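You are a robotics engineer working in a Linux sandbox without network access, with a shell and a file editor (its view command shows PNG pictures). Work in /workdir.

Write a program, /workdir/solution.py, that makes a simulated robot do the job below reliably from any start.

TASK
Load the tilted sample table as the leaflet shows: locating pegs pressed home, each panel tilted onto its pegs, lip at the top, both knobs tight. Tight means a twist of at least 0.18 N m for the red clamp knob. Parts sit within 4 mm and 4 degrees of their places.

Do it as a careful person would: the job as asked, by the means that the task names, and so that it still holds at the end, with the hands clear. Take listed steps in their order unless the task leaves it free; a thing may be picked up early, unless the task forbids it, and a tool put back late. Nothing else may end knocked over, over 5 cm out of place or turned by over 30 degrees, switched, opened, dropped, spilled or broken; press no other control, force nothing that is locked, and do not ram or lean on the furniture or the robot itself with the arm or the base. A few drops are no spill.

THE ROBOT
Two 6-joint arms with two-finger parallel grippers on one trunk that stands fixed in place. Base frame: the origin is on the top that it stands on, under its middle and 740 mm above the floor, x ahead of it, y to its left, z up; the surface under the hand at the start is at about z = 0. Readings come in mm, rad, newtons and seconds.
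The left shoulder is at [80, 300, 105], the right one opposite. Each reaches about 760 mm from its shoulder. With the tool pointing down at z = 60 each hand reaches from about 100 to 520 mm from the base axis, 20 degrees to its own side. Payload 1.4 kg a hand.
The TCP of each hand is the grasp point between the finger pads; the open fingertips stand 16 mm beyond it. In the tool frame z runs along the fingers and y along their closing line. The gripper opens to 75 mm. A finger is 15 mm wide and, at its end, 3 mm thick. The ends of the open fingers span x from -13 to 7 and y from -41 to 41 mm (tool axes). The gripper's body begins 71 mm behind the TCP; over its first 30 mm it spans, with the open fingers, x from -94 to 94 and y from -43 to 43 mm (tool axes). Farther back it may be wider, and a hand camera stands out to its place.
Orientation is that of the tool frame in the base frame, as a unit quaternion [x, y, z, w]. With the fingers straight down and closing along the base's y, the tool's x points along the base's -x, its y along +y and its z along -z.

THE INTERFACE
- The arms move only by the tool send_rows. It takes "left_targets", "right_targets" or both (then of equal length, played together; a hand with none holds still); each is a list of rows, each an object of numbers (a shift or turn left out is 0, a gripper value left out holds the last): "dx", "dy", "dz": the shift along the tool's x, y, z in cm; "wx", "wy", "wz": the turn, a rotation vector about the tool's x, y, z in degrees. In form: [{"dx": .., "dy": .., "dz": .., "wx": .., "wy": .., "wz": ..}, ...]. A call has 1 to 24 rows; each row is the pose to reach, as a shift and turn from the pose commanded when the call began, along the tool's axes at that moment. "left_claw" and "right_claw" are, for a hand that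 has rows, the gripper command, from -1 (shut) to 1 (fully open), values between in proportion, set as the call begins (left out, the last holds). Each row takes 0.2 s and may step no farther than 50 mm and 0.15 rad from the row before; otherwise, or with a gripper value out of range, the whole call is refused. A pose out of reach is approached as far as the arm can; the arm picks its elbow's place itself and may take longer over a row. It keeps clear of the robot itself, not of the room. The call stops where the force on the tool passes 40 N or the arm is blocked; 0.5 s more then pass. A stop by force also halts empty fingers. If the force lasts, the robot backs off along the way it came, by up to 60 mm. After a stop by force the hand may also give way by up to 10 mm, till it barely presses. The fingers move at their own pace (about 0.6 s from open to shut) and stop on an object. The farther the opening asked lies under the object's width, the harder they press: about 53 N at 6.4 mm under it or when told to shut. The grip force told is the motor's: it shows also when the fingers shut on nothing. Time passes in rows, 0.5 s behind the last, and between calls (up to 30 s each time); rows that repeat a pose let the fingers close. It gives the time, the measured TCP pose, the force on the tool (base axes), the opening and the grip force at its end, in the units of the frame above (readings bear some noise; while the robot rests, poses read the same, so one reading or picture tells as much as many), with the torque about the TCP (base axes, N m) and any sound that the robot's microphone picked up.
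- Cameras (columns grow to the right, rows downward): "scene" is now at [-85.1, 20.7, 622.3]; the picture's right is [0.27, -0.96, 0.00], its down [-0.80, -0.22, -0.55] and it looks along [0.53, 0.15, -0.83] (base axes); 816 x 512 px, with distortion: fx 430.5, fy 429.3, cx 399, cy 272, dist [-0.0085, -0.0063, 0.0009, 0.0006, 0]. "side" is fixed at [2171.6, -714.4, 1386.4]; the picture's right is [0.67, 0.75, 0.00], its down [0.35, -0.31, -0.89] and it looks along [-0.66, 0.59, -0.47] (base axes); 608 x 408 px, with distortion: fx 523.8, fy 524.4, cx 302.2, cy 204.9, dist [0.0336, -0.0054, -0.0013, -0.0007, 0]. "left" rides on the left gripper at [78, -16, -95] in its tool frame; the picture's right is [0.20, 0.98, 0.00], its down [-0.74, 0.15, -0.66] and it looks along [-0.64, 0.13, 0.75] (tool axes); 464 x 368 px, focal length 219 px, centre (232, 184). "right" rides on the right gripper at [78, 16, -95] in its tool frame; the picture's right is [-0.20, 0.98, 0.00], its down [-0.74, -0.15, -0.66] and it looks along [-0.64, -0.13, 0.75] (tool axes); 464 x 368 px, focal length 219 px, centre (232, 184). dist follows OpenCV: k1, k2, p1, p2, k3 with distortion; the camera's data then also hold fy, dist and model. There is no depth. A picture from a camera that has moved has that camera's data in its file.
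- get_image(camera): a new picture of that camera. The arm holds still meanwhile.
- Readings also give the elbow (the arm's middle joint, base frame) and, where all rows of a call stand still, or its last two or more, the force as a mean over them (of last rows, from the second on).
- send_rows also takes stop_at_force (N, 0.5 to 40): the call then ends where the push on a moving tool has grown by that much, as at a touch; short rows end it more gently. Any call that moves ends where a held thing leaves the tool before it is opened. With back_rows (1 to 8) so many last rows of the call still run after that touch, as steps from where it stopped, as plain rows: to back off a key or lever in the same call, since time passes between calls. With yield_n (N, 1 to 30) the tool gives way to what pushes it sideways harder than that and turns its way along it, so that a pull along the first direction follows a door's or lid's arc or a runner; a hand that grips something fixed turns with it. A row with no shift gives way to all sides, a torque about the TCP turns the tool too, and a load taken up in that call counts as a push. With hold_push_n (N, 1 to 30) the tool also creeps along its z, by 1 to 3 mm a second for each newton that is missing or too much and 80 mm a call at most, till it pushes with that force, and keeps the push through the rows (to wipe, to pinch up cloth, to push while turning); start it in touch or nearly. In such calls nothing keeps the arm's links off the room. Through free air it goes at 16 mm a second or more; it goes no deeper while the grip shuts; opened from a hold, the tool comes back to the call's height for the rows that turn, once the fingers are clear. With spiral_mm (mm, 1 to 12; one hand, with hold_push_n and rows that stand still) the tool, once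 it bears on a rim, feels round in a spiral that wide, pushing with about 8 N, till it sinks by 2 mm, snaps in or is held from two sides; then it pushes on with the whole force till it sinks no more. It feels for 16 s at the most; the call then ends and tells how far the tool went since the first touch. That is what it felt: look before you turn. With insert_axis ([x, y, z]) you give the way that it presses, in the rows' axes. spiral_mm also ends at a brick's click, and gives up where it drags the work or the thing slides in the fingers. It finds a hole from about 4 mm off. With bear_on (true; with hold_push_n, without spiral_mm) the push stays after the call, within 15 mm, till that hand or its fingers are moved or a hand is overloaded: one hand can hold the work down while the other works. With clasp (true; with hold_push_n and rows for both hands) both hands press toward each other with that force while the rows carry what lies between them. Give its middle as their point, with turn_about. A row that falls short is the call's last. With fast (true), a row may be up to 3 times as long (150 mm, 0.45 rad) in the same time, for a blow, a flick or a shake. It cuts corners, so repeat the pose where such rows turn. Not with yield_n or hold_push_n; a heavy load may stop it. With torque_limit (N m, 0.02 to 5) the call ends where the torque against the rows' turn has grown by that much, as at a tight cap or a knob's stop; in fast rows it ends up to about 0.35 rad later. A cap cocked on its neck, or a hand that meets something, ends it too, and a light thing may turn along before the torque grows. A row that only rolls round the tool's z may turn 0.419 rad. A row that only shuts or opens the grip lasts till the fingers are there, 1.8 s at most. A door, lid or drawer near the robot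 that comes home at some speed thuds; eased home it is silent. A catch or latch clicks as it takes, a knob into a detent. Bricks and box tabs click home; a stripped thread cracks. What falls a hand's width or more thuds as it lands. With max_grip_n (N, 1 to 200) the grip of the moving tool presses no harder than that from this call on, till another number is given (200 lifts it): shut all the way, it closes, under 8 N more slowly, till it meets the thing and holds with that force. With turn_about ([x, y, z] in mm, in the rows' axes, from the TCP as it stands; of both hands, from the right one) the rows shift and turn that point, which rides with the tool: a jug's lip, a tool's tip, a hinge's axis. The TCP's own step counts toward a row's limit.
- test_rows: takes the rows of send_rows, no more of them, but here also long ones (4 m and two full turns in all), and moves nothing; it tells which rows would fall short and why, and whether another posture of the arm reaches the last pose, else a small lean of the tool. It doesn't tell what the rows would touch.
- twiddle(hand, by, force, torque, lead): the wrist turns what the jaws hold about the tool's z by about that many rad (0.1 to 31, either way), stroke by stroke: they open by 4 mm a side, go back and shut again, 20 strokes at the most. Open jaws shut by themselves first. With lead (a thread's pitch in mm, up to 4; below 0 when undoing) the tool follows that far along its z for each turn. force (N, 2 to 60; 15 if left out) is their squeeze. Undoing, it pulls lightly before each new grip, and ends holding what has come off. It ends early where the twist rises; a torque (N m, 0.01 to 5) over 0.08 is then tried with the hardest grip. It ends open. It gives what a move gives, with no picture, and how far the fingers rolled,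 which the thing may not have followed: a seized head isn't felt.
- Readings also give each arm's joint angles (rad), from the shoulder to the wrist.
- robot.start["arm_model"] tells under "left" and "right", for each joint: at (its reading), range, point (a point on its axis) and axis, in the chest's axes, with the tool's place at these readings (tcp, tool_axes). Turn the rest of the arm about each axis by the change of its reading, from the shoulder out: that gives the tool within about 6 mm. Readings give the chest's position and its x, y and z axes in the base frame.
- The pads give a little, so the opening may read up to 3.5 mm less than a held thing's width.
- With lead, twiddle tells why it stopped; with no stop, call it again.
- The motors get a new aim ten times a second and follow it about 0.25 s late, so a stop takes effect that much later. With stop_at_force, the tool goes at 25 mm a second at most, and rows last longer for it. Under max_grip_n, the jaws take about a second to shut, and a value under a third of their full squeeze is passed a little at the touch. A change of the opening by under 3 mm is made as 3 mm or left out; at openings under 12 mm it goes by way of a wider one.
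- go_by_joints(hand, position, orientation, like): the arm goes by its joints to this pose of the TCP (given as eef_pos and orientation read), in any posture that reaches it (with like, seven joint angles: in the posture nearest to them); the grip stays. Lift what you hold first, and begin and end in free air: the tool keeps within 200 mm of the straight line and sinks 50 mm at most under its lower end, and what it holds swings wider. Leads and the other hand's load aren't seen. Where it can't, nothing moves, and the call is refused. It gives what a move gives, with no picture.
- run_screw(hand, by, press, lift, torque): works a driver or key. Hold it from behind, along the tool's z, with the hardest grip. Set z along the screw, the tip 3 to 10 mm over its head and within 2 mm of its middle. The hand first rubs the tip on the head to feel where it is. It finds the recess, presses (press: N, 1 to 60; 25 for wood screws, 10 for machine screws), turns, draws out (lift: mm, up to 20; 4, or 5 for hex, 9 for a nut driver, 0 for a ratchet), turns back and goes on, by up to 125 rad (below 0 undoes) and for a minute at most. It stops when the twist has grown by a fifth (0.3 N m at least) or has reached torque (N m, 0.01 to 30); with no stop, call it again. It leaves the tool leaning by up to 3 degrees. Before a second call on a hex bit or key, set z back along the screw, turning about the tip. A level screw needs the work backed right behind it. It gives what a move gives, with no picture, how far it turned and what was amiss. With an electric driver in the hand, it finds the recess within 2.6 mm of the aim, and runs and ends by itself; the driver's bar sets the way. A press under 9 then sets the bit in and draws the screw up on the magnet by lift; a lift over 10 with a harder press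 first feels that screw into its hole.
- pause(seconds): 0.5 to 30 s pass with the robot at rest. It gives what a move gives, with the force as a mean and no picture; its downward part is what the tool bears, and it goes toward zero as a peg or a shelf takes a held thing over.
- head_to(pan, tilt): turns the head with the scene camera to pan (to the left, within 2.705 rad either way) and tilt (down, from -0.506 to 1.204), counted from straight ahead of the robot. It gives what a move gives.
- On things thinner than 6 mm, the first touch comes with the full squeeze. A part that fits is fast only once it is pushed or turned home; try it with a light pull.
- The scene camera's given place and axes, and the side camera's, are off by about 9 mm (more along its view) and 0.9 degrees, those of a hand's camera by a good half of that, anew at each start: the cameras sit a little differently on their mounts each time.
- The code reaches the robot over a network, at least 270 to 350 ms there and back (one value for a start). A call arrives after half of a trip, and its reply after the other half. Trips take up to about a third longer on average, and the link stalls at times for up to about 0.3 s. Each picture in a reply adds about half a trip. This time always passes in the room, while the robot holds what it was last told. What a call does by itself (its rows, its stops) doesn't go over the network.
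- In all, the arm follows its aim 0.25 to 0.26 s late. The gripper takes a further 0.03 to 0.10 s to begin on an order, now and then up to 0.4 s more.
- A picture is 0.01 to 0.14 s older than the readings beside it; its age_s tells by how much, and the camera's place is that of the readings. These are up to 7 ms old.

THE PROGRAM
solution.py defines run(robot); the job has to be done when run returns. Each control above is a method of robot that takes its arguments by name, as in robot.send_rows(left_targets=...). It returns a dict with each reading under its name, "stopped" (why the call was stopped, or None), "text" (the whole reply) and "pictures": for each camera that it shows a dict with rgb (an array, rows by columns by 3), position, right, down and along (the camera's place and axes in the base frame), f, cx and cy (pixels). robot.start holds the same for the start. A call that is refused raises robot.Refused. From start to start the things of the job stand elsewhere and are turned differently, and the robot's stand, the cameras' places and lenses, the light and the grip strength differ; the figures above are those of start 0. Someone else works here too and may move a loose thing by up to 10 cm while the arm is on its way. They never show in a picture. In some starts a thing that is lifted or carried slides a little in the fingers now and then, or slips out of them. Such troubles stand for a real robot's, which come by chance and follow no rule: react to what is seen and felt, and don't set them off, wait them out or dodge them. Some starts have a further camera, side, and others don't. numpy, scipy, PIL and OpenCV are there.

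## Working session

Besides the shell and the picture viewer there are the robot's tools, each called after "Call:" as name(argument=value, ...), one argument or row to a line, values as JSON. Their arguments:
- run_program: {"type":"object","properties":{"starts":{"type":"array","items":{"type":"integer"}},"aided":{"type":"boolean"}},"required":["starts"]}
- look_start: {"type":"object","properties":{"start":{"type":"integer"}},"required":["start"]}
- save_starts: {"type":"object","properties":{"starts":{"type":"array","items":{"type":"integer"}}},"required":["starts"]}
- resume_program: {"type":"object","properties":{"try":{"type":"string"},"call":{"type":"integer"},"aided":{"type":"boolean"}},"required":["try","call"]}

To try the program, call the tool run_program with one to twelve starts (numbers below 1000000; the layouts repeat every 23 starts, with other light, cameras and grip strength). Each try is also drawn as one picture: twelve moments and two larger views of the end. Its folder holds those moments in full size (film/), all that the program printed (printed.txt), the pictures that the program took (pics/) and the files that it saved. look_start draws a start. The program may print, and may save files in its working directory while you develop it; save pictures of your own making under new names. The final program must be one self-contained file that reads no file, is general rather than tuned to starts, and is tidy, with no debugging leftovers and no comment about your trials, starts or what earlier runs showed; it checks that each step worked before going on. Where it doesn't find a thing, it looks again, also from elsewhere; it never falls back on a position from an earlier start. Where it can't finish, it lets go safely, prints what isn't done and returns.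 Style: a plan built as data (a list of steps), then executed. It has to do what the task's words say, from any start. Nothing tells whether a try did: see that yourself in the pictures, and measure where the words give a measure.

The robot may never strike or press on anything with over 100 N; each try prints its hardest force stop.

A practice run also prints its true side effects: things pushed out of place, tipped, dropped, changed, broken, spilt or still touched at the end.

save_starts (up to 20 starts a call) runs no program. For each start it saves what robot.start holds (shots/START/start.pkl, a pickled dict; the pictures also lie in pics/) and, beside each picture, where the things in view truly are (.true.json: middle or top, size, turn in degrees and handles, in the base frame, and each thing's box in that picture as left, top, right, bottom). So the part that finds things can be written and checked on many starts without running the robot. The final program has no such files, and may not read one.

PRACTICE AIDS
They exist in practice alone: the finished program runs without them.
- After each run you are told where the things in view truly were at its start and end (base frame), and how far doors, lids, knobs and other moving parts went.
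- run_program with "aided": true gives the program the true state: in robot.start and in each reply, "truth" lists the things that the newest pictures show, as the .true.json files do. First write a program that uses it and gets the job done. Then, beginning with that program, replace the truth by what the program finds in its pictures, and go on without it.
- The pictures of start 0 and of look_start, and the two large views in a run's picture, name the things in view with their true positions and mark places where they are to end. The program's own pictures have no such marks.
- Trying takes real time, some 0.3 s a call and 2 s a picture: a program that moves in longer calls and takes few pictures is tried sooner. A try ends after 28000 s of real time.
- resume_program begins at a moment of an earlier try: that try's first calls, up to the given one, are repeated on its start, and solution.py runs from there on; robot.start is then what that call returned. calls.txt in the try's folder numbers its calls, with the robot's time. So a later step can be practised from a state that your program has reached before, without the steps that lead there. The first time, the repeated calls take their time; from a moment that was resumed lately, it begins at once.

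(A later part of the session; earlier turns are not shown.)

```bash
cd /workdir && sed -n 810,1200p solution.py
```

```text
PANEL = np.array([55.0, 75.0])
SHEET, LIP, REST_HEIGHT = 2.0, 20.0, 30.0
PANEL_HOLES = np.c_[tuple(grid(np.arange(-2, 3) * 16.0, np.arange(-3, 4) * 16.0, [0.0]))]
BLOCK, BLOCK_HEIGHT = np.array([78.0, 50.0]), 20.0
BLOCK_HOLES = np.c_[tuple(grid([-52.0, 0, 52], [-27.0, 27], [0.0]))]
HEAD_RADIUS, TOP_RADIUS, HEAD, PIN_RADIUS, PIN = 10.0, 8.0, 24.0, 3.5, 14.0
CAP_RADIUS, CAP_FOOT, KNOB, FLANGE_RADIUS = 15.0, 11.0, 26.0, 20.0
LEAFLET_LEAN = 25 * DEG
PANELS = ('gold', 'black', 'silver')
HEAD_BODY = np.vstack([circle(HEAD_RADIUS), circle(HEAD_RADIUS, HEAD - 6), circle(TOP_RADIUS, HEAD)])
PIN_BODY = np.vstack([circle(PIN_RADIUS, 0, 8), circle(PIN_RADIUS, -PIN, 8)])
CAP_BODY = np.vstack([circle(CAP_RADIUS, CAP_FOOT), circle(CAP_RADIUS, KNOB - 1), circle(CAP_RADIUS - 1, KNOB)])
FLAT_DOUBT = [20, 20, 5, 0.02, 0.02, 0.2]
STANDING_DOUBT = [20, 20, 2, 1e-3, 1e-3, 1e-3]
HEADSTAND = shift(z=HEAD) @ turn(X, np.pi)
BOXES = {'peg': [([-10, -10, 0], [10, 10, HEAD]), ([-4, -4, -PIN], [4, 4, 0])],
         'knob': [([-14, -14, 0], [14, 14, KNOB]), ([-19, -19, 0], [19, 19, 4])],
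         'block': [([*-BLOCK, -BLOCK_HEIGHT], [*BLOCK, 0])],
         **{name: [([*-PANEL, -SHEET], [*PANEL, 0]), ([-PANEL[X], PANEL[Y] - SHEET, 0], [*PANEL, LIP])] for name in PANELS}}
BALLS = {'peg': np.vstack([balls([0, 0, 7], [0, 0, 17], 11, 2), balls([0, 0, -3], [0, 0, -11], 4, 2)]),
         'knob': np.vstack([[0, 0, 16, 16], np.c_[circle(17, 3, 10), np.full(10, 4)]]),
         'panel': np.vstack([balls([-52, y, z], [52, y, z], 3, 9)
                             for y, z in [(y, -1) for y in np.linspace(-72, 72, 11)] + [(74, 17)]])}
REST_BOX = ([-45, -55, -SHEET - REST_HEIGHT], [45, 55, -SHEET])


@dataclass(eq=False)
class Thing:
    kind: str
    pose: np.ndarray
    seen_from: float = np.inf

    def __str__(self):
        return f'{self.kind} panel' if self.kind in PANELS else self.kind

    def extent(self):
        return np.vstack([corners(*part) for part in BOXES[self.kind]])

    def body(self):
        return carry(self.pose, self.extent())

    def balls(self):
        own = BALLS.get(self.kind, BALLS['panel'])
        return np.c_[carry(self.pose, own[:, :3]), own[:, 3]]

    def middle(self):
        return carry(self.pose, [0, 0, {'peg': HEAD / 2, 'knob': KNOB - 8}.get(self.kind, 0)])

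    def stance(self):
        """1 for a thing that stands upright, 0 for one on its side, -1 for one on its head."""
        return round(self.pose[Z, Z])


def contour(body, contrast=0, count=48):
    """The edges of a convex body, as a function of the eye's place."""
    def edges(eye):
        back = unit(eye - body.mean(0))
        across = unit(np.cross(back, [0.3, 0.5, 0.8]))
        rays = body - eye
        flat = rays @ np.c_[across, np.cross(back, across)] / -(rays @ back)[:, None]
        ring = cv2.convexHull(flat.astype(np.float32), returnPoints=False).ravel()
        ring = np.r_[ring, ring[0]]
        along = np.r_[0, np.cumsum(norm(np.diff(flat[ring], axis=0), axis=-1))]
        at = (np.arange(count) + 0.5) * along[-1] / count
        points = np.c_[tuple(np.interp(at, along, column) for column in body[ring].T)]
        return Edges(points, unit(np.diff(body[ring], axis=0))[np.searchsorted(along, at) - 1], np.full(count, contrast))
    return edges


def head_edges(eye):
    """The outline of a peg's head, and the near rim of the end that faces the eye."""
    z, radius = (HEAD, TOP_RADIUS) if eye[Z] > HEAD / 2 else (0, HEAD_RADIUS)
    rim = Edges.rings([[0, 0, z]], radius, 24)
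    return Edges.join([contour(HEAD_BODY)(eye), rim.only(rim.points[:, :2] @ unit(eye[:2]) > 2)])


def panel_outline(eye):
    (x, y), inner = PANEL, PANEL[Y] - SHEET
    top, low = (y if eye[Z] > LIP else inner), (0 if eye[Y] > -y else -SHEET)
    parts = [Edges.line([-x, -y, low], [x, -y, low], 20)]
    for side in (-1, 1):
        z = -SHEET if side * eye[X] > x else 0
        parts += [Edges.line([side * x, -y, z], [side * x, inner, z], 24), Edges.line([side * x, y, 0], [side * x, y, LIP], 4)]
    parts.append(Edges.line([x, top, LIP], [-x, top, LIP], 20))
    foot_y, foot_z = (inner, 0) if eye[Y] < y else (y, -SHEET)
    return Edges.join(parts + [Edges.line([x, foot_y, foot_z], [-x, foot_y, foot_z], 14)])


def panel_edges(eye):
    return Edges.join([panel_outline(eye), Edges.rings(PANEL_HOLES, 4.0, 8)])


block_outline = contour(corners(*BOXES['block'][0]), 0, 100)


def block_edges(eye):
    return Edges.join([block_outline(eye), Edges.rings(BLOCK_HOLES, 4.0, 8, 1)])


def fit_thing(view, kind, pose, doubt):
    """Fit a panel, peg or knob whose pose is nearly known."""
    if kind == 'knob':
        return view.fit(contour(CAP_BODY, -1), pose, doubt, (7, 5, 3, 2, 2), 2 * (view.rgb[..., 0] - view.rgb[..., 1]))
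    return view.fit(head_edges if kind == 'peg' else panel_edges, pose, doubt, (7, 5, 3, 2, 2))


def filled(mask):
    """A mask with its small holes closed."""
    _, labels, sizes, _ = cv2.connectedComponentsWithStats((~mask).astype(np.uint8), connectivity=4)
    return mask | (sizes[labels, cv2.CC_STAT_AREA] < 300)


def colours(view):
    """Masks of the bench and of what is dark, pale, gold or red against it."""
    bench = is_bench(view.rgb)
    sample = view.rgb[bench & (view.free > 0)]
    shade = np.median(sample, 0) if len(sample) > 500 else np.array([80.0, 125, 95])
    red, green, blue = np.moveaxis(view.rgb + 3, -1, 0)
    is_red = (red > 1.6 * green) & (red > 1.35 * blue) & (blue > 0.62 * green) & (red > 0.7 * shade[0])
    gold = (green > 1.45 * blue) & (red > 1.05 * green) & ~is_red
    plain = ~(bench | gold | is_red)
    return {'bench': bench, 'gold': gold, 'knob': is_red,
            'black': ~bench & (green < 0.75 * shade[1]) & ~is_red, 'silver': filled(plain & (red > 1.35 * shade[0]))}


def spot_slab(view, mask, free, height, half):
    """Level poses at which a rectangle fills the mask, the best first."""
    cell, eye = 3.0, place(view.camera())
    xs, ys = (eye[axis] + np.arange(-420, 420, cell) for axis in (X, Y))
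    pixels = view.project(np.dstack([*np.meshgrid(xs, ys), np.full((len(ys), len(xs)), height)]))
    shown = view.shows(pixels, free) & (view.rays(pixels)[..., Z] < 0)
    votes = (2 * view.sample(mask.astype(np.float32), pixels) - 1) * shown
    offsets = np.dstack(np.meshgrid(*[np.arange(-37, 38) * cell] * 2))
    scores, yaws = [], np.arange(0, np.pi, 5 * DEG)
    for yaw in yaws:
        beyond = (np.abs(offsets @ turn(Z, yaw)[:2, :2]) - half).max(-1)
        inside, around = beyond < -1, (beyond > 3) & (beyond < 16)
        scores.append(cv2.filter2D(votes.astype(np.float32), -1, 0.65 * inside / inside.sum() - 0.35 * around / around.sum(),
                                   borderType=cv2.BORDER_CONSTANT))
    best, which = np.max(scores, 0), np.argmax(scores, 0)
    for _ in range(3):
        row, column = np.unravel_index(best.argmax(), best.shape)
        if best[row, column] < 0.4:
            return
        yield shift(xs[column], ys[row], height) @ turn(Z, yaws[which[row, column]])
        cv2.circle(best, (int(column), int(row)), 25, -1, -1)


def fit_panel(view, pose, free, doubt=FLAT_DOUBT):
    """Fit a panel, minding that its holes also match when taken a row off."""
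    best = view.fit(panel_edges, pose, doubt, (7, 5, 3, 2), free=free)
    for _ in range(3):
        steps = circle(16, count=4) if best.share > 0.6 else circle(8, count=6)
        rivals = [view.fit(panel_edges, best.pose @ shift(*step), doubt, (5, 3, 2), free=free) for step in steps]
        rival = max(rivals, key=lambda fit: fit.support)
        if rival.support <= best.support + 2:
            break
        best = rival
    return view.fit(panel_edges, best.pose, doubt, (2, 2), free=free)


def in_plain_view(view, pose):
    """Whether a pose lies on the bench before the robot, neither far from the camera nor seen at a grazing angle."""
    sight = place(pose - view.camera())
    return norm(sight) < 480 and -sight[Z] > 0.35 * norm(sight) and pose[X, 3] > 60


def panel_guesses(view, kind, masks, free):
    """Where a panel was last seen, then where its colour shows, on a rest or on the bench."""
    yield from (panel.pose for panel in view.arm.cell.loose(kind))
    for height in (REST_HEIGHT + SHEET, SHEET):
        for pose in spot_slab(view, masks[kind], free, height, PANEL):
            yield view.fit(panel_outline, pose @ turn(Z, np.pi * (pose[X, Y] < 0)), [20, 20, 1, 0.005, 0.005, 0.1],
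                           (8, 5), free=free).pose


def find_panel(view, kind, masks, free):
    for guess in panel_guesses(view, kind, masks, free):
        fit = fit_panel(view, guess, free)
        turned = view.fit(panel_edges, fit.pose @ turn(Z, np.pi), FLAT_DOUBT, (2, 2), free=free)
        fit = turned if turned.support > fit.support + 8 else fit
        if fit.agreeing > 140 and fit.share > 0.65 and abs(fit.pose[Z, 3] - guess[Z, 3]) < 14 and in_plain_view(view, fit.pose):
            return [Thing(kind, fit.pose)]
    return []


def blotches(view, block, free):
    """The share of a block's top, away from its holes and what may stand in them, that is not of one colour."""
    top = view.silhouette(carry(block, corners([-70, -42, 0], [70, 42, 0]))) & free
    for hole in BLOCK_HOLES:
        top &= 1 - view.silhouette(carry(block, HEAD_BODY + hole), 3)
    if top.sum() < 200:
        return 1.0
    plain = np.median(view.rgb[top > 0], 0)
    return np.mean(norm(view.rgb[top > 0] - plain, axis=-1) > 0.35 * norm(plain))


def find_block(view, masks, free):
    for pose in spot_slab(view, masks['black'], free, BLOCK_HEIGHT, BLOCK):
        rough = view.fit(block_outline, pose, [20, 20, 2, 0.01, 0.01, 0.2], (8, 5, 3), free=free)
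        fit = view.fit(block_edges, rough.pose, FLAT_DOUBT, (4, 3, 2, 2), free=free)
        if fit.agreeing > 50 and fit.share > 0.55 and blotches(view, fit.pose, free) < 0.05 and in_plain_view(view, fit.pose):
            return [Thing('block', fit.pose)]
    return []


def round_blobs(view, mask, free, height, radius):
    """The middles of the patches of a mask that are as thick as a round thing on the bench would be."""
    mask = cv2.morphologyEx(mask.astype(np.uint8), cv2.MORPH_CLOSE, np.ones((3, 3))) & free
    depth = cv2.GaussianBlur(cv2.distanceTransform(mask, cv2.DIST_L2, 5), (0, 0), 1.5)
    rows, columns = np.nonzero((depth > 2.5) & (depth == cv2.dilate(depth, np.ones((7, 7)))))
    found = []
    for pixel in sorted(zip(columns, rows), key=lambda pixel: -depth[pixel[::-1]]):
        point = view.on_level(pixel, height)
        distance = carry(inv(view.camera()), point)[Z]
        size = (depth[pixel[::-1]] + 1) * distance / view.focal / radius
        if distance < 480 and 0.6 < size < 1.6 and all(norm(point - other) > 1.7 * radius for _, other in found):
            found.append((np.array(pixel, float), point))
    return found


def overlap(view, body, mask, free):
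    """How well a body's silhouette fits a mask: 1 where it is filled and nothing lies around it."""
    inside, around = view.silhouette(body), view.silhouette(body, 4)
    around = (around - inside) & free
    return (mask[(inside & free) > 0].sum() / max(inside.sum(), 1)
            - mask[around > 0].sum() / max(around.sum(), 1))


def stands_out(view, body, ground, free):
    """Whether most of what lies around a body is ground."""
    around = (view.silhouette(body, 12) - view.silhouette(body, 4)) & free
    return ground[around > 0].sum() > 0.5 * around.sum()


def find_knobs(view, masks, free):
    redness = view.rgb[..., 0] - view.rgb[..., 1]
    knobs = []
    for _, point in round_blobs(view, masks['knob'], free, KNOB - 8, 0.8 * CAP_RADIUS):
        fit = view.fit(contour(CAP_BODY, -1), shift(*point[:2]), STANDING_DOUBT, image=redness, free=free)
        cap = carry(fit.pose, np.vstack([CAP_BODY, circle(FLANGE_RADIUS)]))
        if (fit.agreeing > 26 and overlap(view, carry(fit.pose, CAP_BODY), masks['knob'], free) > 0.55
                and stands_out(view, cap, masks['bench'] | masks['black'], free)):
            knobs.append(Thing('knob', fit.pose))
    return knobs


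def lying(point, heading):
    """A peg on its side, with the middle of its head at a point and the head toward a heading."""
    return shift(*point) @ turn(Z, heading) @ turn(Y, np.pi / 2) @ shift(z=-HEAD / 2)


def fit_lying_peg(view, point, masks, free):
    """Fit a lying peg's head at all headings, then tell by the pin which way round it lies."""
    def fit_from(pose):
        return view.fit(contour(HEAD_BODY, -1), pose, [2, 20, 20, 0.3, 1e-3, 1e-3], image=view.rgb[..., 0], free=free)

    def best_of(poses):
        return max(map(fit_from, poses), key=lambda fit: fit.support)

    rough = best_of(lying(point, heading) for heading in np.arange(0, np.pi, 20 * DEG)).pose
    fits = [best_of(pose @ shift(z=[0, -5, 5])) for pose in (rough, rough @ HEADSTAND)]
    return max(fits, key=lambda fit: pin_evidence(view, fit.pose, masks) + 0.5 * fit.share)


def find_pegs(view, masks, free, block):
    """The pegs in a view: upright in the block, and on their sides or heads on the bench."""
    def fit_standing(pose):
        return view.fit(contour(HEAD_BODY, -1), pose, STANDING_DOUBT, image=view.rgb[..., 0], free=free)

    pale, pegs = masks['silver'], []
    holes = [] if block is None else carry(block.pose, BLOCK_HOLES)
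    for pixel, point in round_blobs(view, pale, free, HEAD_RADIUS, HEAD_RADIUS):
        raised = view.on_level(pixel, BLOCK_HEIGHT + HEAD / 2)
        if any(norm((raised - hole)[:2]) < 16 for hole in holes):
            fit = fit_standing(shift(*raised[:2], BLOCK_HEIGHT))
        else:
            fit = max(fit_lying_peg(view, point, masks, free), fit_standing(shift(*point[:2]) @ HEADSTAND),
                      key=lambda fit: peg_evidence(view, fit, masks))
        peg = Thing('peg', fit.pose)
        head = carry(fit.pose, HEAD_BODY)
        if (fit.agreeing > 28 and overlap(view, head, pale, free) > 0.45
                and stands_out(view, head, masks['black'] | masks['bench'] if peg.stance() > 0 else masks['bench'], free)
                and all(norm(peg.middle() - other.middle()) > 15 for other in pegs)):
            pegs.append(peg)
    return pegs


def peg_evidence(view, fit, masks):
    return pin_evidence(view, fit.pose, masks) + 2 * fit.share


def pin_evidence(view, pose, masks):
    """The share of the pin's place that differs from the bench, where the head does not hide it."""
    shown = view.silhouette(carry(pose, PIN_BODY)) & (1 - view.silhouette(carry(pose, HEAD_BODY), 1))
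    around = view.silhouette(carry(pose, PIN_BODY), 5) & (1 - view.silhouette(carry(pose, HEAD_BODY), 2)) & (1 - shown)
    if not shown.any() or not around.any():
        return 0.3
    difference = norm(view.rgb[shown > 0] - np.median(view.rgb[around > 0], 0), axis=-1)
    return (np.clip(difference / 50, 0, 1).sum() + 0.3 * 6) / (shown.sum() + 6)


def find_leaflet(view, free):
    """How far ahead the foot of the leaflet's board lies, where the view shows it."""
    xs, ys = np.arange(480, 760, 4.0), np.arange(240, 600, 6.0)
    pixels = view.project(np.dstack([*np.meshgrid(xs, ys), np.zeros((len(ys), len(xs)))]))
    masks, shown = colours(view), view.shows(pixels, free)
    pale, bench = (((view.sample(masks[name].astype(np.float32), pixels) > 0.5) & shown) for name in ('silver', 'bench'))
    edge = pale[:, 3:-1] & pale[:, 4:] & bench[:, :-4]
    feet = xs[2 + edge.argmax(1)[edge.any(1)]]
    if len(feet) >= 8 and norm(place(view.camera())[:2] - [np.median(feet), 420]) < 350:
        return float(np.percentile(feet, 10))


def uncovered(view, but=None):
    """The part of a view that the fixtures do not fill."""
    free = view.free.copy()
    for name, (inward, half) in view.arm.cell.fixtures():
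        if name != but:
            free &= 1 - view.silhouette(carry(inv(inward), corners(-half, half)), 3)
    return free


def find_things(view, free):
    """All that lies on the bench in the free part of a view."""
    cell, masks = view.arm.cell, colours(view)
    found = [thing for kind in PANELS if kind not in cell.loaded for thing in find_panel(view, kind, masks, free)]
    rest = free.copy()
    for thing in found:
        rest &= 1 - view.silhouette(thing.body(), 2)
    found += find_block(view, masks, rest & (1 - cv2.dilate(masks['silver'].astype(np.uint8), np.ones((3, 3)))))
    knobs = find_knobs(view, masks, rest)
    for knob in knobs:
        rest &= 1 - view.silhouette(carry(knob.pose, np.vstack([CAP_BODY, circle(FLANGE_RADIUS, 2)])), 1)
    block = next((thing for thing in found + cell.things if thing.kind == 'block'), None)
    return found + knobs + find_pegs(view, masks, rest, block)


# ---------------------------------------------------------------- the work cell

class Cell:
    """The robot and all that it knows of its bench."""

    def __init__(self, robot):
        self.robot, self.reading = robot, robot.start
        self.chance = np.random.default_rng(0)
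        self.left, self.right = self.arms = [Arm(self, hand) for hand in ('left', 'right')]
        self.table_place = None    # x, y and yaw
        self.leaflet_front = None
        self.things = []           # what lies loose on the bench
        self.rests = {}            # the pose of each panel where it lay on its rest
        self.slid_from = {}        # the pose of each panel before it was drawn nearer
        self.loaded = {}           # what is on the table, with its pose there
        self.lost_at = (300, 0)    # where a thing last went missing
        self.snaps = 0             # how often a peg has been heard to snap home

    def call(self, control, **arguments):
        self.reading = getattr(self.robot, control)(**arguments)
        self.snaps += 'snap' in self.reading.get('heard', '')
        return self.reading

    def other(self, arm):
        return self.right if arm is self.left else self.left

    def table(self):
        return table_pose(*self.table_place)

    def fixtures(self):
        yield 'mast', box(np.eye(4), [-170, -62, 0], [2, 62, 800])
        for arm in self.arms:
            yield arm.hand, box(shift(*foot(arm.hand)), [-50, -50, 0], [50, 50, 110])
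        if self.table_place is not None:
            yield 'table', box(self.table(), [*PLATE[0], -12], [*PLATE[1], 6])
            level = self.table() @ turn(X, -TILT)
            for side in (-1, 1):
                yield 'table', box(level, [side * 169 - 26, -12, -ROW_HEIGHT], [side * 169 + 26, 150, 8 - ROW_HEIGHT])
                yield 'table', box(self.table(), [side * 169 - 10, 0, -60], [side * 169 + 10, 150, 0])
        if self.leaflet_front is not None:
            yield 'leaflet', box(shift(self.leaflet_front) @ turn(Y, LEAFLET_LEAN), [0, 190, 0], [100, 820, 300])
        for name, thing in self.loaded.items():
            for part in BOXES[thing.kind]:
                yield name, box(self.table() @ thing.pose, *part)

    def obstacles(self):
        yield from self.fixtures()
        yield 'foot', box(np.eye(4), [-43, -43, 0], [43, 43, 61])
        for arm in self.arms:
            yield 'foot', box(shift(*foot(arm.hand)), [-60, -121, 0], [60, 121, 14])
        for pose in self.rests.values():
            yield 'rest', box(pose, *REST_BOX)
        for thing in self.things:
```

```bash
cd /workdir && sed -n 1200,1560p solution.py
```

```text
        for thing in self.things:
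            for part in BOXES[thing.kind]:
                yield thing, box(thing.pose, *part)

    def loose(self, kind):
        return [thing for thing in self.things if thing.kind == kind]


def park(arm):
    """Bring an arm up and aside, out of the other's way."""
    posture = np.array([-0.7, -0.55, 1.75, 1.15, np.pi / 2, 0])
    if np.abs(arm.joints() - posture).max() > 0.1:
        arm.go(posture)


def sight_table(cell, view, reaches):
    """Find the table in a view, seeking ever farther from its supposed place, and learn from it where it shows well."""
    for reach in reaches:
        guess = cell.table() if reach is None else spot_table(view, cell.table(), np.array(reach))
        fit = view.fit(table_edges, guess, [30] * 3 + [0.1] * 3, (8, 6, 4, 3, 2, 2))
        if fit.agreeing >= 70 and fit.share >= 0.7:
            view.arm.sightings.append(Sighting.of(view, fit))
            calibrate(cell)
            return


def sight_fingers(views):
    """Find the fingers in the mean of several views, in which all else is blurred."""
    view = views[-1]
    fit = view.fit(finger_edges, view.tool(), [4, 4, 4, 0.01, 0.01, 0.01], (10, 7, 5, 3, 2, 2),
                   np.mean([each.rgb for each in views], 0), np.ones_like(view.free))
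    if fit.share > 0.8:
        view.arm.seen_tcp = place(inv(view.camera()) @ fit.pose)


TABLE_VIEWS = [  # distance, bearing and dip of the line of sight, roll of the wrist, place in the picture
    (330, 0, 50, None, (0, 0)), (240, -25, 55, -80, (0.1, 0)), (200, 10, 35, -30, (-0.2, 0)),
    (270, -35, 30, 0, (0.3, -0.1)), (210, 0, 65, 30, (0, 0)), (250, 10, 45, 85, (0, -0.1)),
    (190, -30, 40, 60, (0, 0.1)), (300, -10, 55, 10, (-0.2, 0))]


def line_of_sight(bearing, dip):
    return np.array([np.cos(bearing) * np.cos(dip), np.sin(bearing) * np.cos(dip), -np.sin(dip)])


def study_table(cell, hand):
    """Look at the table from many sides, to learn its place and the arm's errors."""
    arm, views = getattr(cell, hand), []
    park(cell.other(arm))
    if not any(each.sightings for each in cell.arms):
        cell.table_place = np.array([350.0, 100, 0])
        arm.go(viewpoint(arm, carry(cell.table(), table_marks() * [1.5, 1, 1]), 420, line_of_sight(0, 50 * DEG)))
        sight_table(cell, View(arm), [(170, 70)])
    for distance, bearing, dip, roll, aside in TABLE_VIEWS:
        marks = table_marks()
        marks = marks[SIDE[hand] * marks[:, X] > 130 - 1.1 * distance]
        toward = line_of_sight(-SIDE[hand] * bearing * DEG, dip * DEG)
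        arm.go(viewpoint(arm, carry(cell.table(), marks), distance, toward, roll and roll * DEG, aside), FULL_OPENING)
        views.append(View(arm))
        sight_table(cell, views[-1], [None, (20, 20), (50, 50)] if len(arm.sightings) > 2 else [(50, 50), (170, 70)])
    sight_fingers(views)
    misfits = calibrate(cell, afresh=True)[arm] if arm.sightings else np.array([])
    if (misfits < 4).sum() < 6:
        raise Setback(f'the views of the {hand} camera do not agree')


def look(arm):
    """Take a picture, bring what is known of the loose things up to date and give those seen."""
    cell, view = arm.cell, View(arm)
    cell.leaflet_front = find_leaflet(view, uncovered(view, 'leaflet')) or cell.leaflet_front
    free = uncovered(view)
    found = find_things(view, free)
    eye, seen = place(view.camera()), []
    for new in found:
        new.seen_from = norm(new.middle() - eye)
        same = [old for old in cell.loose(new.kind) if old not in seen and
                (new.kind not in ('peg', 'knob') or norm(old.middle() - new.middle()) < 18)]
        old = min(same, key=lambda old: norm(old.middle() - new.middle()), default=None)
        if old is None:
            cell.things.append(new)
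        elif new.seen_from < max(old.seen_from, 260) or norm(old.middle() - new.middle()) > max(12, 0.06 * new.seen_from):
            old.pose, old.seen_from = new.pose, new.seen_from
        seen.append(old or new)
        if new.kind in PANELS and new.pose[Z, 3] > REST_HEIGHT / 2:
            cell.rests[new.kind] = seen[-1].pose
    pale, bench = colours(view)['silver'], is_bench(view.rgb)
    for old in cell.things[:]:
        pixel = view.project(old.middle())
        if old not in seen and norm(old.middle() - eye) < 400 and view.shows(pixel, free):
            column, row = pixel.astype(int)
            patch = (~pale if old.kind == 'peg' else bench)[row - 3:row + 4, column - 3:column + 4]
            if patch.mean() > 0.7:
                cell.things.remove(old)
                cell.lost_at = old.middle()[:2]
    return seen


def look_at(arm, point, distance=290, swing=0.0):
    """Look down at a point on the bench."""
    park(arm.cell.other(arm))
    bearing = np.arctan2(*(point - foot(arm.hand))[1::-1]) + swing
    arm.go(viewpoint(arm, point, distance, line_of_sight(bearing, 66 * DEG)), FULL_OPENING)
    return look(arm)


SURVEY = {'left': [(200, 200), (220, 380), (140, 470), (430, 450), (520, 400)],
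          'right': [(130, -90), (280, -20), (280, -220), (230, -400), (430, -400), (450, -190), (580, -150), (600, -370)]}


def survey(cell, hand):
    """Look over an arm's side of the bench."""
    for x, y in SURVEY[hand]:
        look_at(getattr(cell, hand), np.array([x, y, 15.0]))


STOCK = {'block': 1, 'peg': 6, 'knob': 2, **dict.fromkeys(PANELS, 1)}


def missing(cell, kinds=STOCK):
    """The kinds of which fewer are accounted for than the job has."""
    known = cell.things + list(cell.loaded.values()) + [arm.held for arm in cell.arms if arm.held]
    return [kind for kind in kinds if sum(thing.kind == kind for thing in known) < STOCK[kind]]


def search(cell, found, looks=None):
    """Look over the bench, outward from where a thing went missing and from two sides, till found() holds."""
    spots = np.c_[tuple(grid(np.arange(130, 700, 130.0), np.arange(-520, 600, 130.0)))]
    spots = np.vstack([cell.lost_at, spots[np.argsort(norm(spots - cell.lost_at, axis=-1))]])
    for (swing, distance), (x, y) in itertools.product(((0.5, 290), (-0.8, 240)), spots[:looks]):
        if found():
            return
        try:
            look_at(cell.left if y > 60 else cell.right, np.array([x, y, 15.0]), distance, swing)
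        except Setback:
            continue


def take_stock(cell):
    """Search on for whatever the survey has not shown."""
    search(cell, lambda: not missing(cell))


def fetchable(cell, kind):
    """The loose things of a kind, after a search for any that has gone missing."""
    search(cell, lambda: not missing(cell, [kind]), 4)
    search(cell, lambda: cell.loose(kind))
    if not cell.loose(kind):
        raise Setback(f'no {Thing(kind, None)} is to be found')
    return cell.loose(kind)


# ---------------------------------------------------------------- taking and holding

SNUG = 8.0    # how much nearer than the rest of the arm the fingers may come to a thing
AROUND = np.arange(0, 360, 10) * DEG


def rate(arm, ways, cost=0.0, ignore=(), gap=7.0, thorough=False, **outfit):
    """The cost of each way, a row of tool poses: infinite where it is out of reach or not free."""
    joints = arm.solve(ways)
    room = arm.leeway(joints).min(-1)
    body = body_balls(arm.hand)
    height = (ways[..., Z, :3] @ body[:, :3].T + ways[..., Z, 3:] - body[:, 3]).min((1, 2))
    cost = np.where((room > 0.035) & (height > gap), cost + 0.08 / np.maximum(room, 0.035), np.inf)
    cost = cost + 0.1 * np.nan_to_num(norm((joints[:, 0] - arm.joints()) * JOINT_COST, axis=-1))
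    order, rated = np.argsort(cost)[:min(np.isfinite(cost).sum(), 900 if thorough else 3000)], np.full(len(cost), np.inf)
    for start in range(0, len(order), 30):
        batch = order[start:start + 30]
        if cost[batch[0]] > rated.min() and not thorough:
            break
        gaps = arm.clearance(joints[batch].reshape(-1, 6), ignore, snug=SNUG, **outfit).reshape(len(batch), -1).min(-1)
        rated[batch] = np.where(gaps >= gap, cost[batch] + 0.015 * np.maximum(18 - gaps, 0) ** 2, np.inf)
    return rated


def cheapest(costs, trouble):
    if not len(costs) or np.isinf(np.min(costs)):
        raise Setback(trouble)
    return int(np.argmin(costs))


def shunned(arm, poses):
    """An extra cost for tool poses that are like those of earlier mishaps; infinite after three of them."""
    cost = np.zeros(len(poses))
    for pose in arm.mishaps:
        apart = norm(place(poses - pose), axis=-1) / 30, norm(poses[:, :3, :3] - pose[:3, :3], axis=(1, 2)) / 0.7
        cost += 3 / (1 + norm(apart, axis=0) ** 4)
    return np.where(cost > 7.5, np.inf, cost)


def through(tools, *exits):
    """The ways that lead along the fingers into the tool poses, and out by the exits."""
    return np.stack([tools @ shift(z=-55), tools @ shift(z=-20), tools, *exits], 1)


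@dataclass
class Grasp:
    """Ways to take a thing, as tool poses in the thing's frame, and what each costs."""
    ways: np.ndarray
    cost: np.ndarray
    opening: float
    width: float
    square: np.ndarray = None    # the tool poses once the thing hangs in the fingers
    gap: float = 7.0

    def rate(self, arm, thing, *ignore):
        ways = thing.pose @ self.ways
        return rate(arm, ways, self.cost + shunned(arm, ways[:, 2]), [thing, *ignore], self.gap, opening=self.opening)

    def best(self, arm, thing):
        return cheapest(self.rate(arm, thing), f'the {arm.hand} hand cannot get at the {thing}')


def from_above(height, depth, leans, opening, width, wanted=0.0):
    """Grasps of a round thing from its top, the TCP short of a height on its axis by depth."""
    yaw, lean = grid(AROUND, np.array(leans) * DEG)
    tools = shift(z=height) @ pointing(yaw, lean) @ shift(z=-depth)
    return Grasp(through(tools, shift(z=35) @ tools), 3 * np.abs(lean - wanted * DEG), opening, width)


def from_the_side(heights, yaws, opening, width, leans=(0,), slants=(0,), skews=(0,), asides=(0,)):
    """Grasps of a lying peg at heights along its axis, the open fingers set off its middle by one of the asides."""
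    height, aside, yaw, lean, slant, skew = grid(heights, asides, *(np.array(angles) * DEG for angles in (yaws, leans, slants, skews)))
    tools = turn(X, slant) @ pointing(yaw + skew, lean) @ shift(0, aside, -9)
    ways = shift(z=height)[:, None] @ turn(Y, -np.pi / 2) @ through(tools, shift(z=35) @ tools)
    cost = 2 * np.abs(lean) + 3 * np.abs(slant) + 5 * np.abs(skew) + np.abs(height - np.mean(heights)) / 10 + np.abs(aside) / 5
    return Grasp(ways, cost, opening, width)


LEANS, SLANTS = (-50, -40, -20, 0, 20, 40, 50), range(-30, 31, 15)
PEG_BY_HEAD = from_above(16, 9, [0], 40, 2 * HEAD_RADIUS)
PEG_BY_PIN = from_the_side([-9.5], [180], 26, 2 * PIN_RADIUS)
PEG_TO_LAY = from_above(14, 8, range(-35, 36, 5), 40, 2 * HEAD_RADIUS, wanted=-35)
PEG_TO_MOVE = [  # the stance of a peg and a grasp of it, the handiest first; the last three are for tight corners
    (0, from_the_side([12], [0, 180], 32, 2 * HEAD_RADIUS, range(-30, 46, 15), range(-24, 25, 8))),
    (1, PEG_TO_LAY),
    (-1, replace(PEG_TO_LAY, ways=HEADSTAND @ PEG_TO_LAY.ways)),
    (0, from_the_side([4, 12, 20], [0, 180], 34, 2 * HEAD_RADIUS, LEANS, SLANTS, range(-30, 31, 15), (-4, 0, 4))),
    (0, from_the_side([(HEAD - PIN) / 2], [-90, 90], 52, HEAD + PIN, LEANS, [0], range(-20, 21, 10), (-3, 0, 3))),
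    (0, from_the_side([-10], [0, 180], 22, 2 * PIN_RADIUS, LEANS, SLANTS, range(-45, 46, 15), (-4, 0, 4)))]
KNOB_BY_CAP = from_above(KNOB - 9, 8, [0], 52, 2 * CAP_RADIUS + 1.5)
KNOB_TO_MOVE = from_above(KNOB - 5, 11, [*range(0, 46, 5), 48, 50], 52, 2 * CAP_RADIUS + 1.5)


def by_the_lip(most_skew):
    """Grasps of a panel's lip. Where the fingers come askew, the panel swings square as it is lifted."""
    along, lean, flip, skew = grid([-32, -16, 0, 16, 32], np.arange(-30, 31, 15) * DEG, [0, np.pi],
                                   np.arange(0, most_skew + 1, 5) * DEG)
    low = 4.5 + 6 * np.abs(np.sin(lean)) + 7 * np.sin(skew)
    tips = shift(along, PANEL[Y] - SHEET / 2, low)
    back = pointing(flip, lean) @ shift(z=-FINGERTIP)
    askew = shift(0, (LIP - low) / 2 * np.sin(skew) * np.cos(skew), (LIP - low) / 2 * np.sin(skew) ** 2) @ turn(X, skew)
    tools, square, pivot = tips @ askew @ back, tips @ back, shift(0, REST_BOX[0][Y], -SHEET)
    swung = [shift(*(place(pivot @ turn(X, share * skew) @ inv(pivot) @ square) - place(tools)).T) @ tools for share in (0.5, 1)]
    cost = 6 * skew + 1.5 * np.abs(lean) + np.abs(along) / 40
    return Grasp(through(tools, *swung, shift(z=20) @ swung[1] @ shift(z=-25)), cost, 24, SHEET, square)


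PANEL_BY_LIP, FAR_PANEL_BY_LIP = by_the_lip(30), by_the_lip(35)


def close_in(arm, way, opening):
    """Go the last stretch of a way, which brings the open fingers around a thing."""
    arm.must(arm.line(way[1], opening))
    arm.settle(way[1], depth=0.3)
    arm.must(arm.line(way[2], pace=0.3))
    if arm.settle(way[2], depth=0.6) > 6:
        arm.line(way[0])
        raise Setback('the fingers were held up on their way in')


def seize(arm, thing, width):
    """Shut the fingers on a round thing. Taken across its axis, it comes square and into their middle."""
    opening = arm.width()
    if abs(arm.grip(0) - width + 1.2) > 3:
        arm.mishaps.append(arm.pose())
        arm.grip(opening)
        arm.line(arm.pose() @ shift(z=-45))
        raise Setback(f'the fingers missed the {thing}')
    arm.cell.things.remove(thing)
    pose = thing.pose = inv(arm.pose()) @ thing.pose
    if abs(pose[Y, Z]) < 0.7:
        thing.pose = shift(pose[X, 3], 0, pose[Z, 3]) @ turn(Y, np.arctan2(pose[X, Z], pose[Z, Z]))
    arm.held, arm.held_width = thing, arm.width()


def approach(arm, thing, grasp):
    """Bring the open fingers around a loose thing, after a look from close by; gives the chosen way's number and poses."""
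    park(arm.cell.other(arm))
    way, stance = thing.pose @ grasp.ways[grasp.best(arm, thing)], thing.stance()
    grasp = replace(grasp, gap=grasp.gap - 2.5)
    try:
        for _ in range(3):
            arm.go(way[0], FULL_OPENING)
            if thing not in look(arm) or thing.stance() != stance:
                raise Setback(f'the {thing} does not lie as it was seen')
            best = grasp.best(arm, thing)
            way = thing.pose @ grasp.ways[best]
            off = to_vector(inv(arm.pose()) @ way[0])
            if norm(off[:3]) < 12 and norm(off[3:]) < 0.3:
                close_in(arm, way, grasp.opening)
                return best, way
        raise Setback(f'the {thing} does not keep still')
    except Setback:
        arm.mishaps.append(way[2])
        raise


def take(arm, thing, grasp):
    _, way = approach(arm, thing, grasp)
    seize(arm, thing, grasp.width)
    arm.line(way[3])
    check_hold(arm)


def take_panel(arm, panel, grasp):
    """Pinch a panel's lip and lift that end till the panel hangs square in the fingers."""
    best, way = approach(arm, panel, grasp)
    if arm.grip(0, 15) < SHEET / 4:
        arm.mishaps.append(way[2])
        arm.line(way[0])
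        raise Setback(f'the fingers missed the lip of the {panel}')
    arm.cell.things.remove(panel)
    for pose in way[3:5] if norm(place(way[4] - way[2])) > 1 else []:
        arm.line(pose, pace=0.3)
    panel.pose = inv(grasp.square[best])
    arm.held, arm.held_width = panel, arm.grip(0)
    arm.line(way[5])
    check_hold(arm)


SLIDE = 52.0    # how far a panel may be drawn along its rest, which keeps it well from tipping


def slide_nearer(arm, panel):
    """Draw a panel whose lip is out of reach along its rest, with the tips of the shut fingers pressed on its sheet."""
    if panel not in look_at(arm, panel.middle(), 220):
        raise Setback(f'the {panel} does not lie as it was seen')
    length = SLIDE + carry(inv(arm.cell.slid_from.setdefault(panel.kind, panel.pose)), panel.middle())[Y]
    if length < 8:
        raise Setback(f'the {panel} stays out of reach')
    yaw, lean, roll = grid(AROUND, np.arange(0, 51, 5) * DEG, np.array([-120, -90, -60, 60, 90, 120]) * DEG)
    tools = (pointing(yaw, lean, roll) @ shift(z=-FINGERTIP))[:, None]
    tips = shift(0, 12 - length * np.array([0, 0, 0.25, 0.5, 0.75, 1, 1]), [43, 3, 3, 3, 3, 3, 43])
    ways = panel.pose @ tips @ tools
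    way = ways[cheapest(rate(arm, ways, 2 * lean, [panel], opening=0), f'the {arm.hand} hand cannot get at the {panel}')]
    arm.go(way[0], 0)
    arm.must(arm.line(way[1], pace=0.3))
    postures = np.repeat(arm.solve(way[1:-1]), [4, 2, 2, 2, 4], 0)
    pressure = arm.strain(np.outer([2, *[5] * 11, 2, 0], [0, 0, -1]), [0, 0, FINGERTIP])
    arm.send(postures - arm.misreading(postures, arm.heading) + pressure, learn=0)
    arm.line(way[-1], learn=0)
    look_at(arm, panel.middle(), 220)


def check_hold(arm, view=None):
    """Make sure that what was held is still there: by the fingers' width or, for a thin sheet, by sight."""
    if arm.width() < arm.held_width - 1.5 or arm.held.kind in PANELS and not refit_held(arm, view or View(arm)):
        lost, arm.held, arm.cell.lost_at = arm.held, None, place(arm.pose())[:2]
        raise Setback(f'the {lost} slipped from the {arm.hand} hand')
```

```bash
cd /workdir && sed -n 1560,1860p solution.py
```

```text
def let_go(arm, opening, back=45):
    """Open the fingers and draw them back; gives the thing, with its pose in the base frame."""
    thing, arm.held = arm.held, None
    thing.pose = arm.pose() @ thing.pose
    arm.grip(opening)
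    arm.line(arm.pose() @ shift(z=-back))
    return thing


def resting_poses(thing):
    """Poses in which a held thing may be let go on the bench, those it then takes, and their cost."""
    if thing.kind == 'peg':
        tilts = [turn(Y, (90 - slope) * DEG) @ turn(Z, spin) for slope in (0, 10, 20, 30, 43, -20, -43) for spin in (0, np.pi)]
    else:
        tilts = [np.eye(4)] + [turn(axis, side * 13 * DEG) for axis in (X, Y) for side in (-1, 1)]
    tilts = shift(z=-carry(np.array(tilts), thing.extent())[..., Z].min(-1)) @ tilts
    x, y, yaw, k = grid(np.arange(130, 400, 35.0), np.arange(-420, 430, 35.0), AROUND[::3], range(len(tilts)))
    spots = shift(x, y) @ turn(Z, yaw)
    return spots @ tilts[k], spots @ tilts[0], 5 * norm(tilts[k, :3, Z] - tilts[0, :3, Z], axis=-1)


def put_down(arm, taker=None, grasp=None):
    """Lay a held thing on a free spot of the bench, one at which the taker has a grasp of it."""
    cell, thing = arm.cell, arm.held
    park(cell.other(arm))
    poses, after, cost = resting_poses(thing)
    outline = carry(after, thing.extent())
    room = np.min([box_distance(obstacle, outline).min(-1) for _, obstacle in cell.obstacles()], 0)
    cost = np.where(room > 10, cost + 20 / np.clip(room, 10, 70) + 2 * (room < 25), np.inf)
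    cost += norm(place(poses) - place(arm.pose()), axis=-1) / 400
    ways = shift(z=[45, 12, 0.5]) @ (poses @ inv(thing.pose))[:, None]
    if taker:
        handy = grasp.ways[np.argsort(grasp.cost, kind='stable')[:min(36, np.isfinite(grasp.cost).sum()):6]]
        ease = np.max([taker.leeway(taker.solve(after[:, None] @ way)).min(-1) for way in handy], 0)
        cost = np.where(ease > 0.15, cost + 0.1 / np.maximum(ease, 0.15), np.inf)
    cost = rate(arm, ways, cost, gap=5, thorough=bool(taker), opening=arm.width() + 14)
    if taker:
        cost = np.min([rate(taker, after[:, None] @ way, cost, [arm], 8, opening=grasp.opening + 16, bare=True)
                       for way in handy], 0)
    way = ways[cheapest(cost, f'no free spot for the {thing}')]
    arm.go(way[0])
    check_hold(arm)
    arm.line(way[1])
    arm.line(way[2], pace=0.3)
    cell.things.append(thing)
    let_go(arm, arm.width() + 16, 50)
    if thing.kind == 'peg':
        thing.pose = lying(thing.middle() * [1, 1, 0] + [0, 0, HEAD_RADIUS], np.arctan2(*thing.pose[1::-1, Z]))
    thing.seen_from = np.inf
    arm.grip(FULL_OPENING)
    look(arm)


SLIPS = [shift(x, 0, z + 9) @ turn(Y, angle * DEG) @ shift(z=-9)
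         for x, z, angle in itertools.product((0, -5, 5), (0, 4, 8), (0, -7, 7, -14, 14, -23, 23, -33, 33, -45, 45))]


def refit_held(arm, view):
    """Measure anew how a thing sits in the fingers; tells whether it shows there."""
    tool, thing = view.tool(), arm.held
    doubt = [8, 4, 4, 0.04, 0.08, 0.02] if thing.kind in PANELS else [1.7, 0.6, 1.7, 1e-3, 0.03, 1e-3]

    def fit_from(slip):
        return fit_thing(view, thing.kind, tool @ slip @ thing.pose, doubt)

    def merit(fit):
        return fit.support * fit.share

    fit = fit_from(np.eye(4))
    if fit.share < 0.8:
        slid = max(map(fit_from, SLIPS), key=merit)
        fit = slid if merit(slid) > (1.15 if thing.kind in PANELS else 1.5) * merit(fit) else fit
    if fit.share > 0.5:
        thing.pose = inv(tool) @ fit.pose
    view.hide(thing, tool)
    return fit.share > 0.5


PEG_FROM_HAND = Grasp(through(shift(z=16) @ pointing(np.array([0.5, -0.5]) * np.pi, 0) @ shift(z=-9)), np.zeros(2),
                      44, 2 * HEAD_RADIUS)


def hold_out(giver):
    """Hold a peg where the other hand can get at its head."""
    peg, taker = giver.held, giver.cell.other(giver)
    x, y, z, yaw, pitch, roll = grid([150, 200, 250], [-60, 0, 60], [60, 100, 140], AROUND[::2],
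                                     np.arange(0, 91, 15) * DEG, AROUND[::2])
    tools = shift(x, y, z) @ pointing(yaw, pitch, roll)
    tools = tools[giver.leeway(giver.solve(tools)) > 0.25]
    for _ in range(3):
        planned = peg.pose
        cost = np.min([rate(taker, tools[:, None] @ planned @ way, tools[:, Z, 3] / 100 + shunned(giver, tools), [giver], 20, True)
                       for way in PEG_FROM_HAND.ways], 0)
        giver.go(tools[cheapest(rate(giver, tools[:, None], cost, gap=25), 'no room to hand the peg over')])
        check_hold(giver)
        refit_held(giver, View(giver))
        if norm(peg.pose[:3, Z] - planned[:3, Z]) < 0.2:
            return


def hand_over(giver):
    """Pass a peg, held by its pin, to the other hand, which takes it by the head."""
    cell, peg, grasp = giver.cell, giver.held, PEG_FROM_HAND
    taker = cell.other(giver)
    hold_out(giver)
    in_hand, giver.held = peg.pose, None
    peg.pose = giver.pose() @ in_hand
    cell.things.append(peg)
    try:
        way = grasp.ways[grasp.best(taker, peg)]
        taker.go(peg.pose @ way[0], FULL_OPENING)
        fit = View(taker).fit(head_edges, peg.pose, [3, 3, 3, 1e-3, 1e-3, 1e-3], (8, 6, 4, 3, 2))
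        if fit.share < 0.6:
            raise Setback('the peg does not show in the other hand')
        peg.pose = fit.pose
        close_in(taker, peg.pose @ way, grasp.opening)
        seize(taker, peg, grasp.width)
    except Setback:
        cell.things.remove(peg)
        giver.mishaps.append(giver.pose())
        peg.pose, giver.held = in_hand, peg
        raise
    giver.grip(40)
    taker.line(taker.pose() @ shift(z=-45))
    check_hold(taker)


# ---------------------------------------------------------------- the steps of the job

def table_from(view):
    """The table's pose as a close view shows it, with the pegs that are in it as further marks."""
    cell = view.arm.cell
    pegs = [thing for thing in cell.loaded.values() if thing.kind == 'peg']
    for thing in cell.loaded.values():
        if thing not in pegs:
            view.hide(thing, cell.table())

    def edges(eye):
        bare = table_edges(eye)
        for peg in pegs:
            bare = bare.only(norm(bare.points - place(peg.pose), axis=-1) > HEAD_RADIUS)
        return Edges.join([bare] + [contour(carry(peg.pose, HEAD_BODY), 0, 16)(eye) for peg in pegs])

    fits = [view.fit(edges, cell.table(), [3, 3, 3, 0.01, 0.01, 0.01], reaches) for reaches in ((5, 3, 2, 2), (12, 9, 6, 4, 3, 2, 2))]
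    fit = max(fits, key=lambda fit: fit.support)
    return fit.pose if fit.agreeing >= 12 and fit.share > 0.6 else cell.table()


def seatings(table, seat, in_hand, rolls=AROUND):
    """The ways that bring a held round thing down the table's normal to its seat."""
    return (table @ seat @ turn(Z, rolls))[:, None] @ shift(z=[50, 18, 0]) @ inv(in_hand)


def aim_at(arm, seat, rolls=AROUND):
    """Bring a held round thing before its seat and look at both; gives the pose that it is to have."""
    cell, thing = arm.cell, arm.held
    park(cell.other(arm))
    ways = seatings(cell.table(), seat, thing.pose, rolls)
    best = cheapest(rate(arm, ways, shunned(arm, ways[:, 2]), ['table'], opening=arm.width() + 24),
                    f'no way to the seat of the {thing}')
    arm.go(ways[best, 0])
    check_hold(arm)
    view = View(arm)
    refit_held(arm, view)
    return table_from(view) @ seat @ turn(Z, rolls[best])


def over_home(arm, home):
    """Where a held thing is, seen from its home."""
    return carry(inv(home), place(arm.pose() @ arm.held.pose))


def bear_down(arm, home, forces, turned=np.eye(4)):
    """Push a held thing toward its home with one force after the other, keeping it square or turned as told."""
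    in_hand, (x, y, z) = arm.held.pose, over_home(arm, home)
    square = arm.solve(home @ shift(x, y, z) @ turned @ inv(in_hand))
    square -= arm.misreading(square, arm.heading)
    return arm.send(square + arm.strain(np.outer(forces, -home[:3, Z]), place(in_hand)), learn=0)


SPOTS = np.c_[tuple(grid(*[np.linspace(-5, 5, 21)] * 2))]    # where a seat may truly lie


def catch_odds(spots):
    """How likely a thing set down at each of the spots is to find a seat at each of the SPOTS."""
    return 0.85 * np.exp(-(norm(spots[..., None, :] - SPOTS, axis=-1) / 1.5) ** 4)


def taps(arm, home, entry):
    """Set a held thing down again and again where its seat is likeliest; gives the height at which it comes to bear."""
    odds, drift = (1 + (SPOTS ** 2).sum(-1) / 3) ** -2.5, np.zeros(2)
    for _ in range(18):
        spot = SPOTS[np.argmax(catch_odds(SPOTS) @ odds)]
        over, under = (home @ shift(*spot - drift, entry + z) @ inv(arm.held.pose) for z in (10, -8))
        arm.line(over, learn=0)
        arm.line(under, pace=0.13, learn=0)
        reached = over_home(arm, home)[:2]
        drift += 0.3 * (reached - spot)
        odds *= 1 - catch_odds(reached)
        bear_down(arm, home, [6, 9, 9])
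        check_hold(arm)
        yield over_home(arm, home)[Z]


ROCKING = turn(Z, AROUND[::4]) @ turn(X, 0.045) @ turn(Z, -AROUND[::4])
PRESSES = [([12, 18, 18, 18], np.eye(4)), ([19, 25, 25, 25], np.eye(4)), ([26, 32, 32, 32], np.eye(4)),
           ([26] * len(ROCKING), ROCKING), ([26, 32, 32, 32], np.eye(4))]


def press_home(arm, home, snaps):
    """Push ever harder on a peg in its hole, and rock it where it jams; tells whether it snapped home."""
    for forces, turned in PRESSES:
        bear_down(arm, home, forces, turned)
        if arm.cell.snaps > snaps or norm(over_home(arm, home)[:2]) > 7:
            break
    bear_down(arm, home, [forces[-1] / 2, 0, 0])
    return arm.cell.snaps > snaps


def press_peg(arm, name, seat):
    for _ in range(2):
        home, snaps = aim_at(arm, seat), arm.cell.snaps
        if any(height < PIN - 5.5 for height in taps(arm, home, PIN)) and press_home(arm, home, snaps):
            let_go(arm, 44)
            arm.cell.loaded[name] = Thing('peg', seat)
            return
        arm.mishaps.append(arm.pose())
        arm.line(home @ shift(z=45) @ inv(arm.held.pose), learn=0)
    raise Setback(f'{name} did not go home')


def easiest(options):
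    """Of several (arm, thing, grasp), the one that is simplest to carry out, or None."""
    costs = [grasp.rate(arm, thing, arm.cell.other(arm)).min() for arm, thing, grasp in options]
    return options[int(np.argmin(costs))] if np.isfinite(costs).any() else None


STEADY_REACH = 560.0    # beyond this an arm sets a pin down too unsteadily


def holder(cell):
    return next((arm for arm in cell.arms if arm.held), None)


def fetch_peg(cell, able):
    """Get a peg, by its head, into one of the hands that can set it."""
    def pick(arms, stance, grasp):
        return easiest([(arm, peg, grasp) for arm in arms for peg in pegs if peg.stance() == stance])

    for _ in range(3):
        pegs = fetchable(cell, 'peg')
        if option := pick(able, 1, PEG_BY_HEAD):
            return take(*option)
        if option := pick(map(cell.other, able), 0, PEG_BY_PIN):
            take(*option)
            return hand_over(option[0])
        option = next(filter(None, (pick(cell.arms, *way) for way in PEG_TO_MOVE)), None)
        if not option:
            break
        take(*option)
        put_down(option[0], option[0] if cell.other(option[0]) in able else cell.other(option[0]), PEG_BY_PIN)
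    raise Setback('no peg can be taken')


def set_peg(cell, hole):
    """Fetch a locating peg and press it home in a hole, counted from the left."""
    seat = shift(HOLES[hole - 1])
    ways = seatings(cell.table(), seat, inv(PEG_BY_HEAD.ways[0, 2]))
    fetch_peg(cell, [arm for arm in cell.arms if np.isfinite(rate(arm, ways, 0, ['table', cell.other(arm)]).min())
                     and norm((place(cell.table() @ seat) - foot(arm.hand))[:2]) < STEADY_REACH])
    press_peg(holder(cell), f'peg {hole}', seat)


LOWER_EDGE = shift(0, -PANEL[Y], -SHEET)


def raised(up, out, tilt):
    """A panel's pose, seen from its home, with the lower edge up the slope and out from the plate."""
    return LOWER_EDGE @ shift(0, up, out) @ turn(X, np.asarray(tilt) * DEG) @ inv(LOWER_EDGE)


LAYING = raised([26, 16, 14, -7, -6], [42, 12, -3, -3, -2], [12, 12, 12, 12, -1.5])


def panel_seat(kind):
    return shift(SLOT_PITCH * (PANELS.index(kind) - 1), HEAD_RADIUS + PANEL[Y], SHEET)


def off_home(home, pose):
    """How a panel's lower edge lies off its home: a shift in mm and a turn in degrees."""
    return to_vector(inv(home @ LOWER_EDGE) @ pose @ LOWER_EDGE) / [1, 1, 1, DEG, DEG, DEG]


def tilt_in(arm, seat):
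    """Stand a held panel on its pegs and tilt it onto the plate; tells whether it lies in its slot."""
    panel, view = arm.held, View(arm)
    check_hold(arm, view)
    if arm.clearance(arm.solve(arm.cell.table() @ seat @ inv(panel.pose)), snug=SNUG, bare=True).min() < -2:
        raise Setback(f'the {panel} has shifted too far in the fingers')
```

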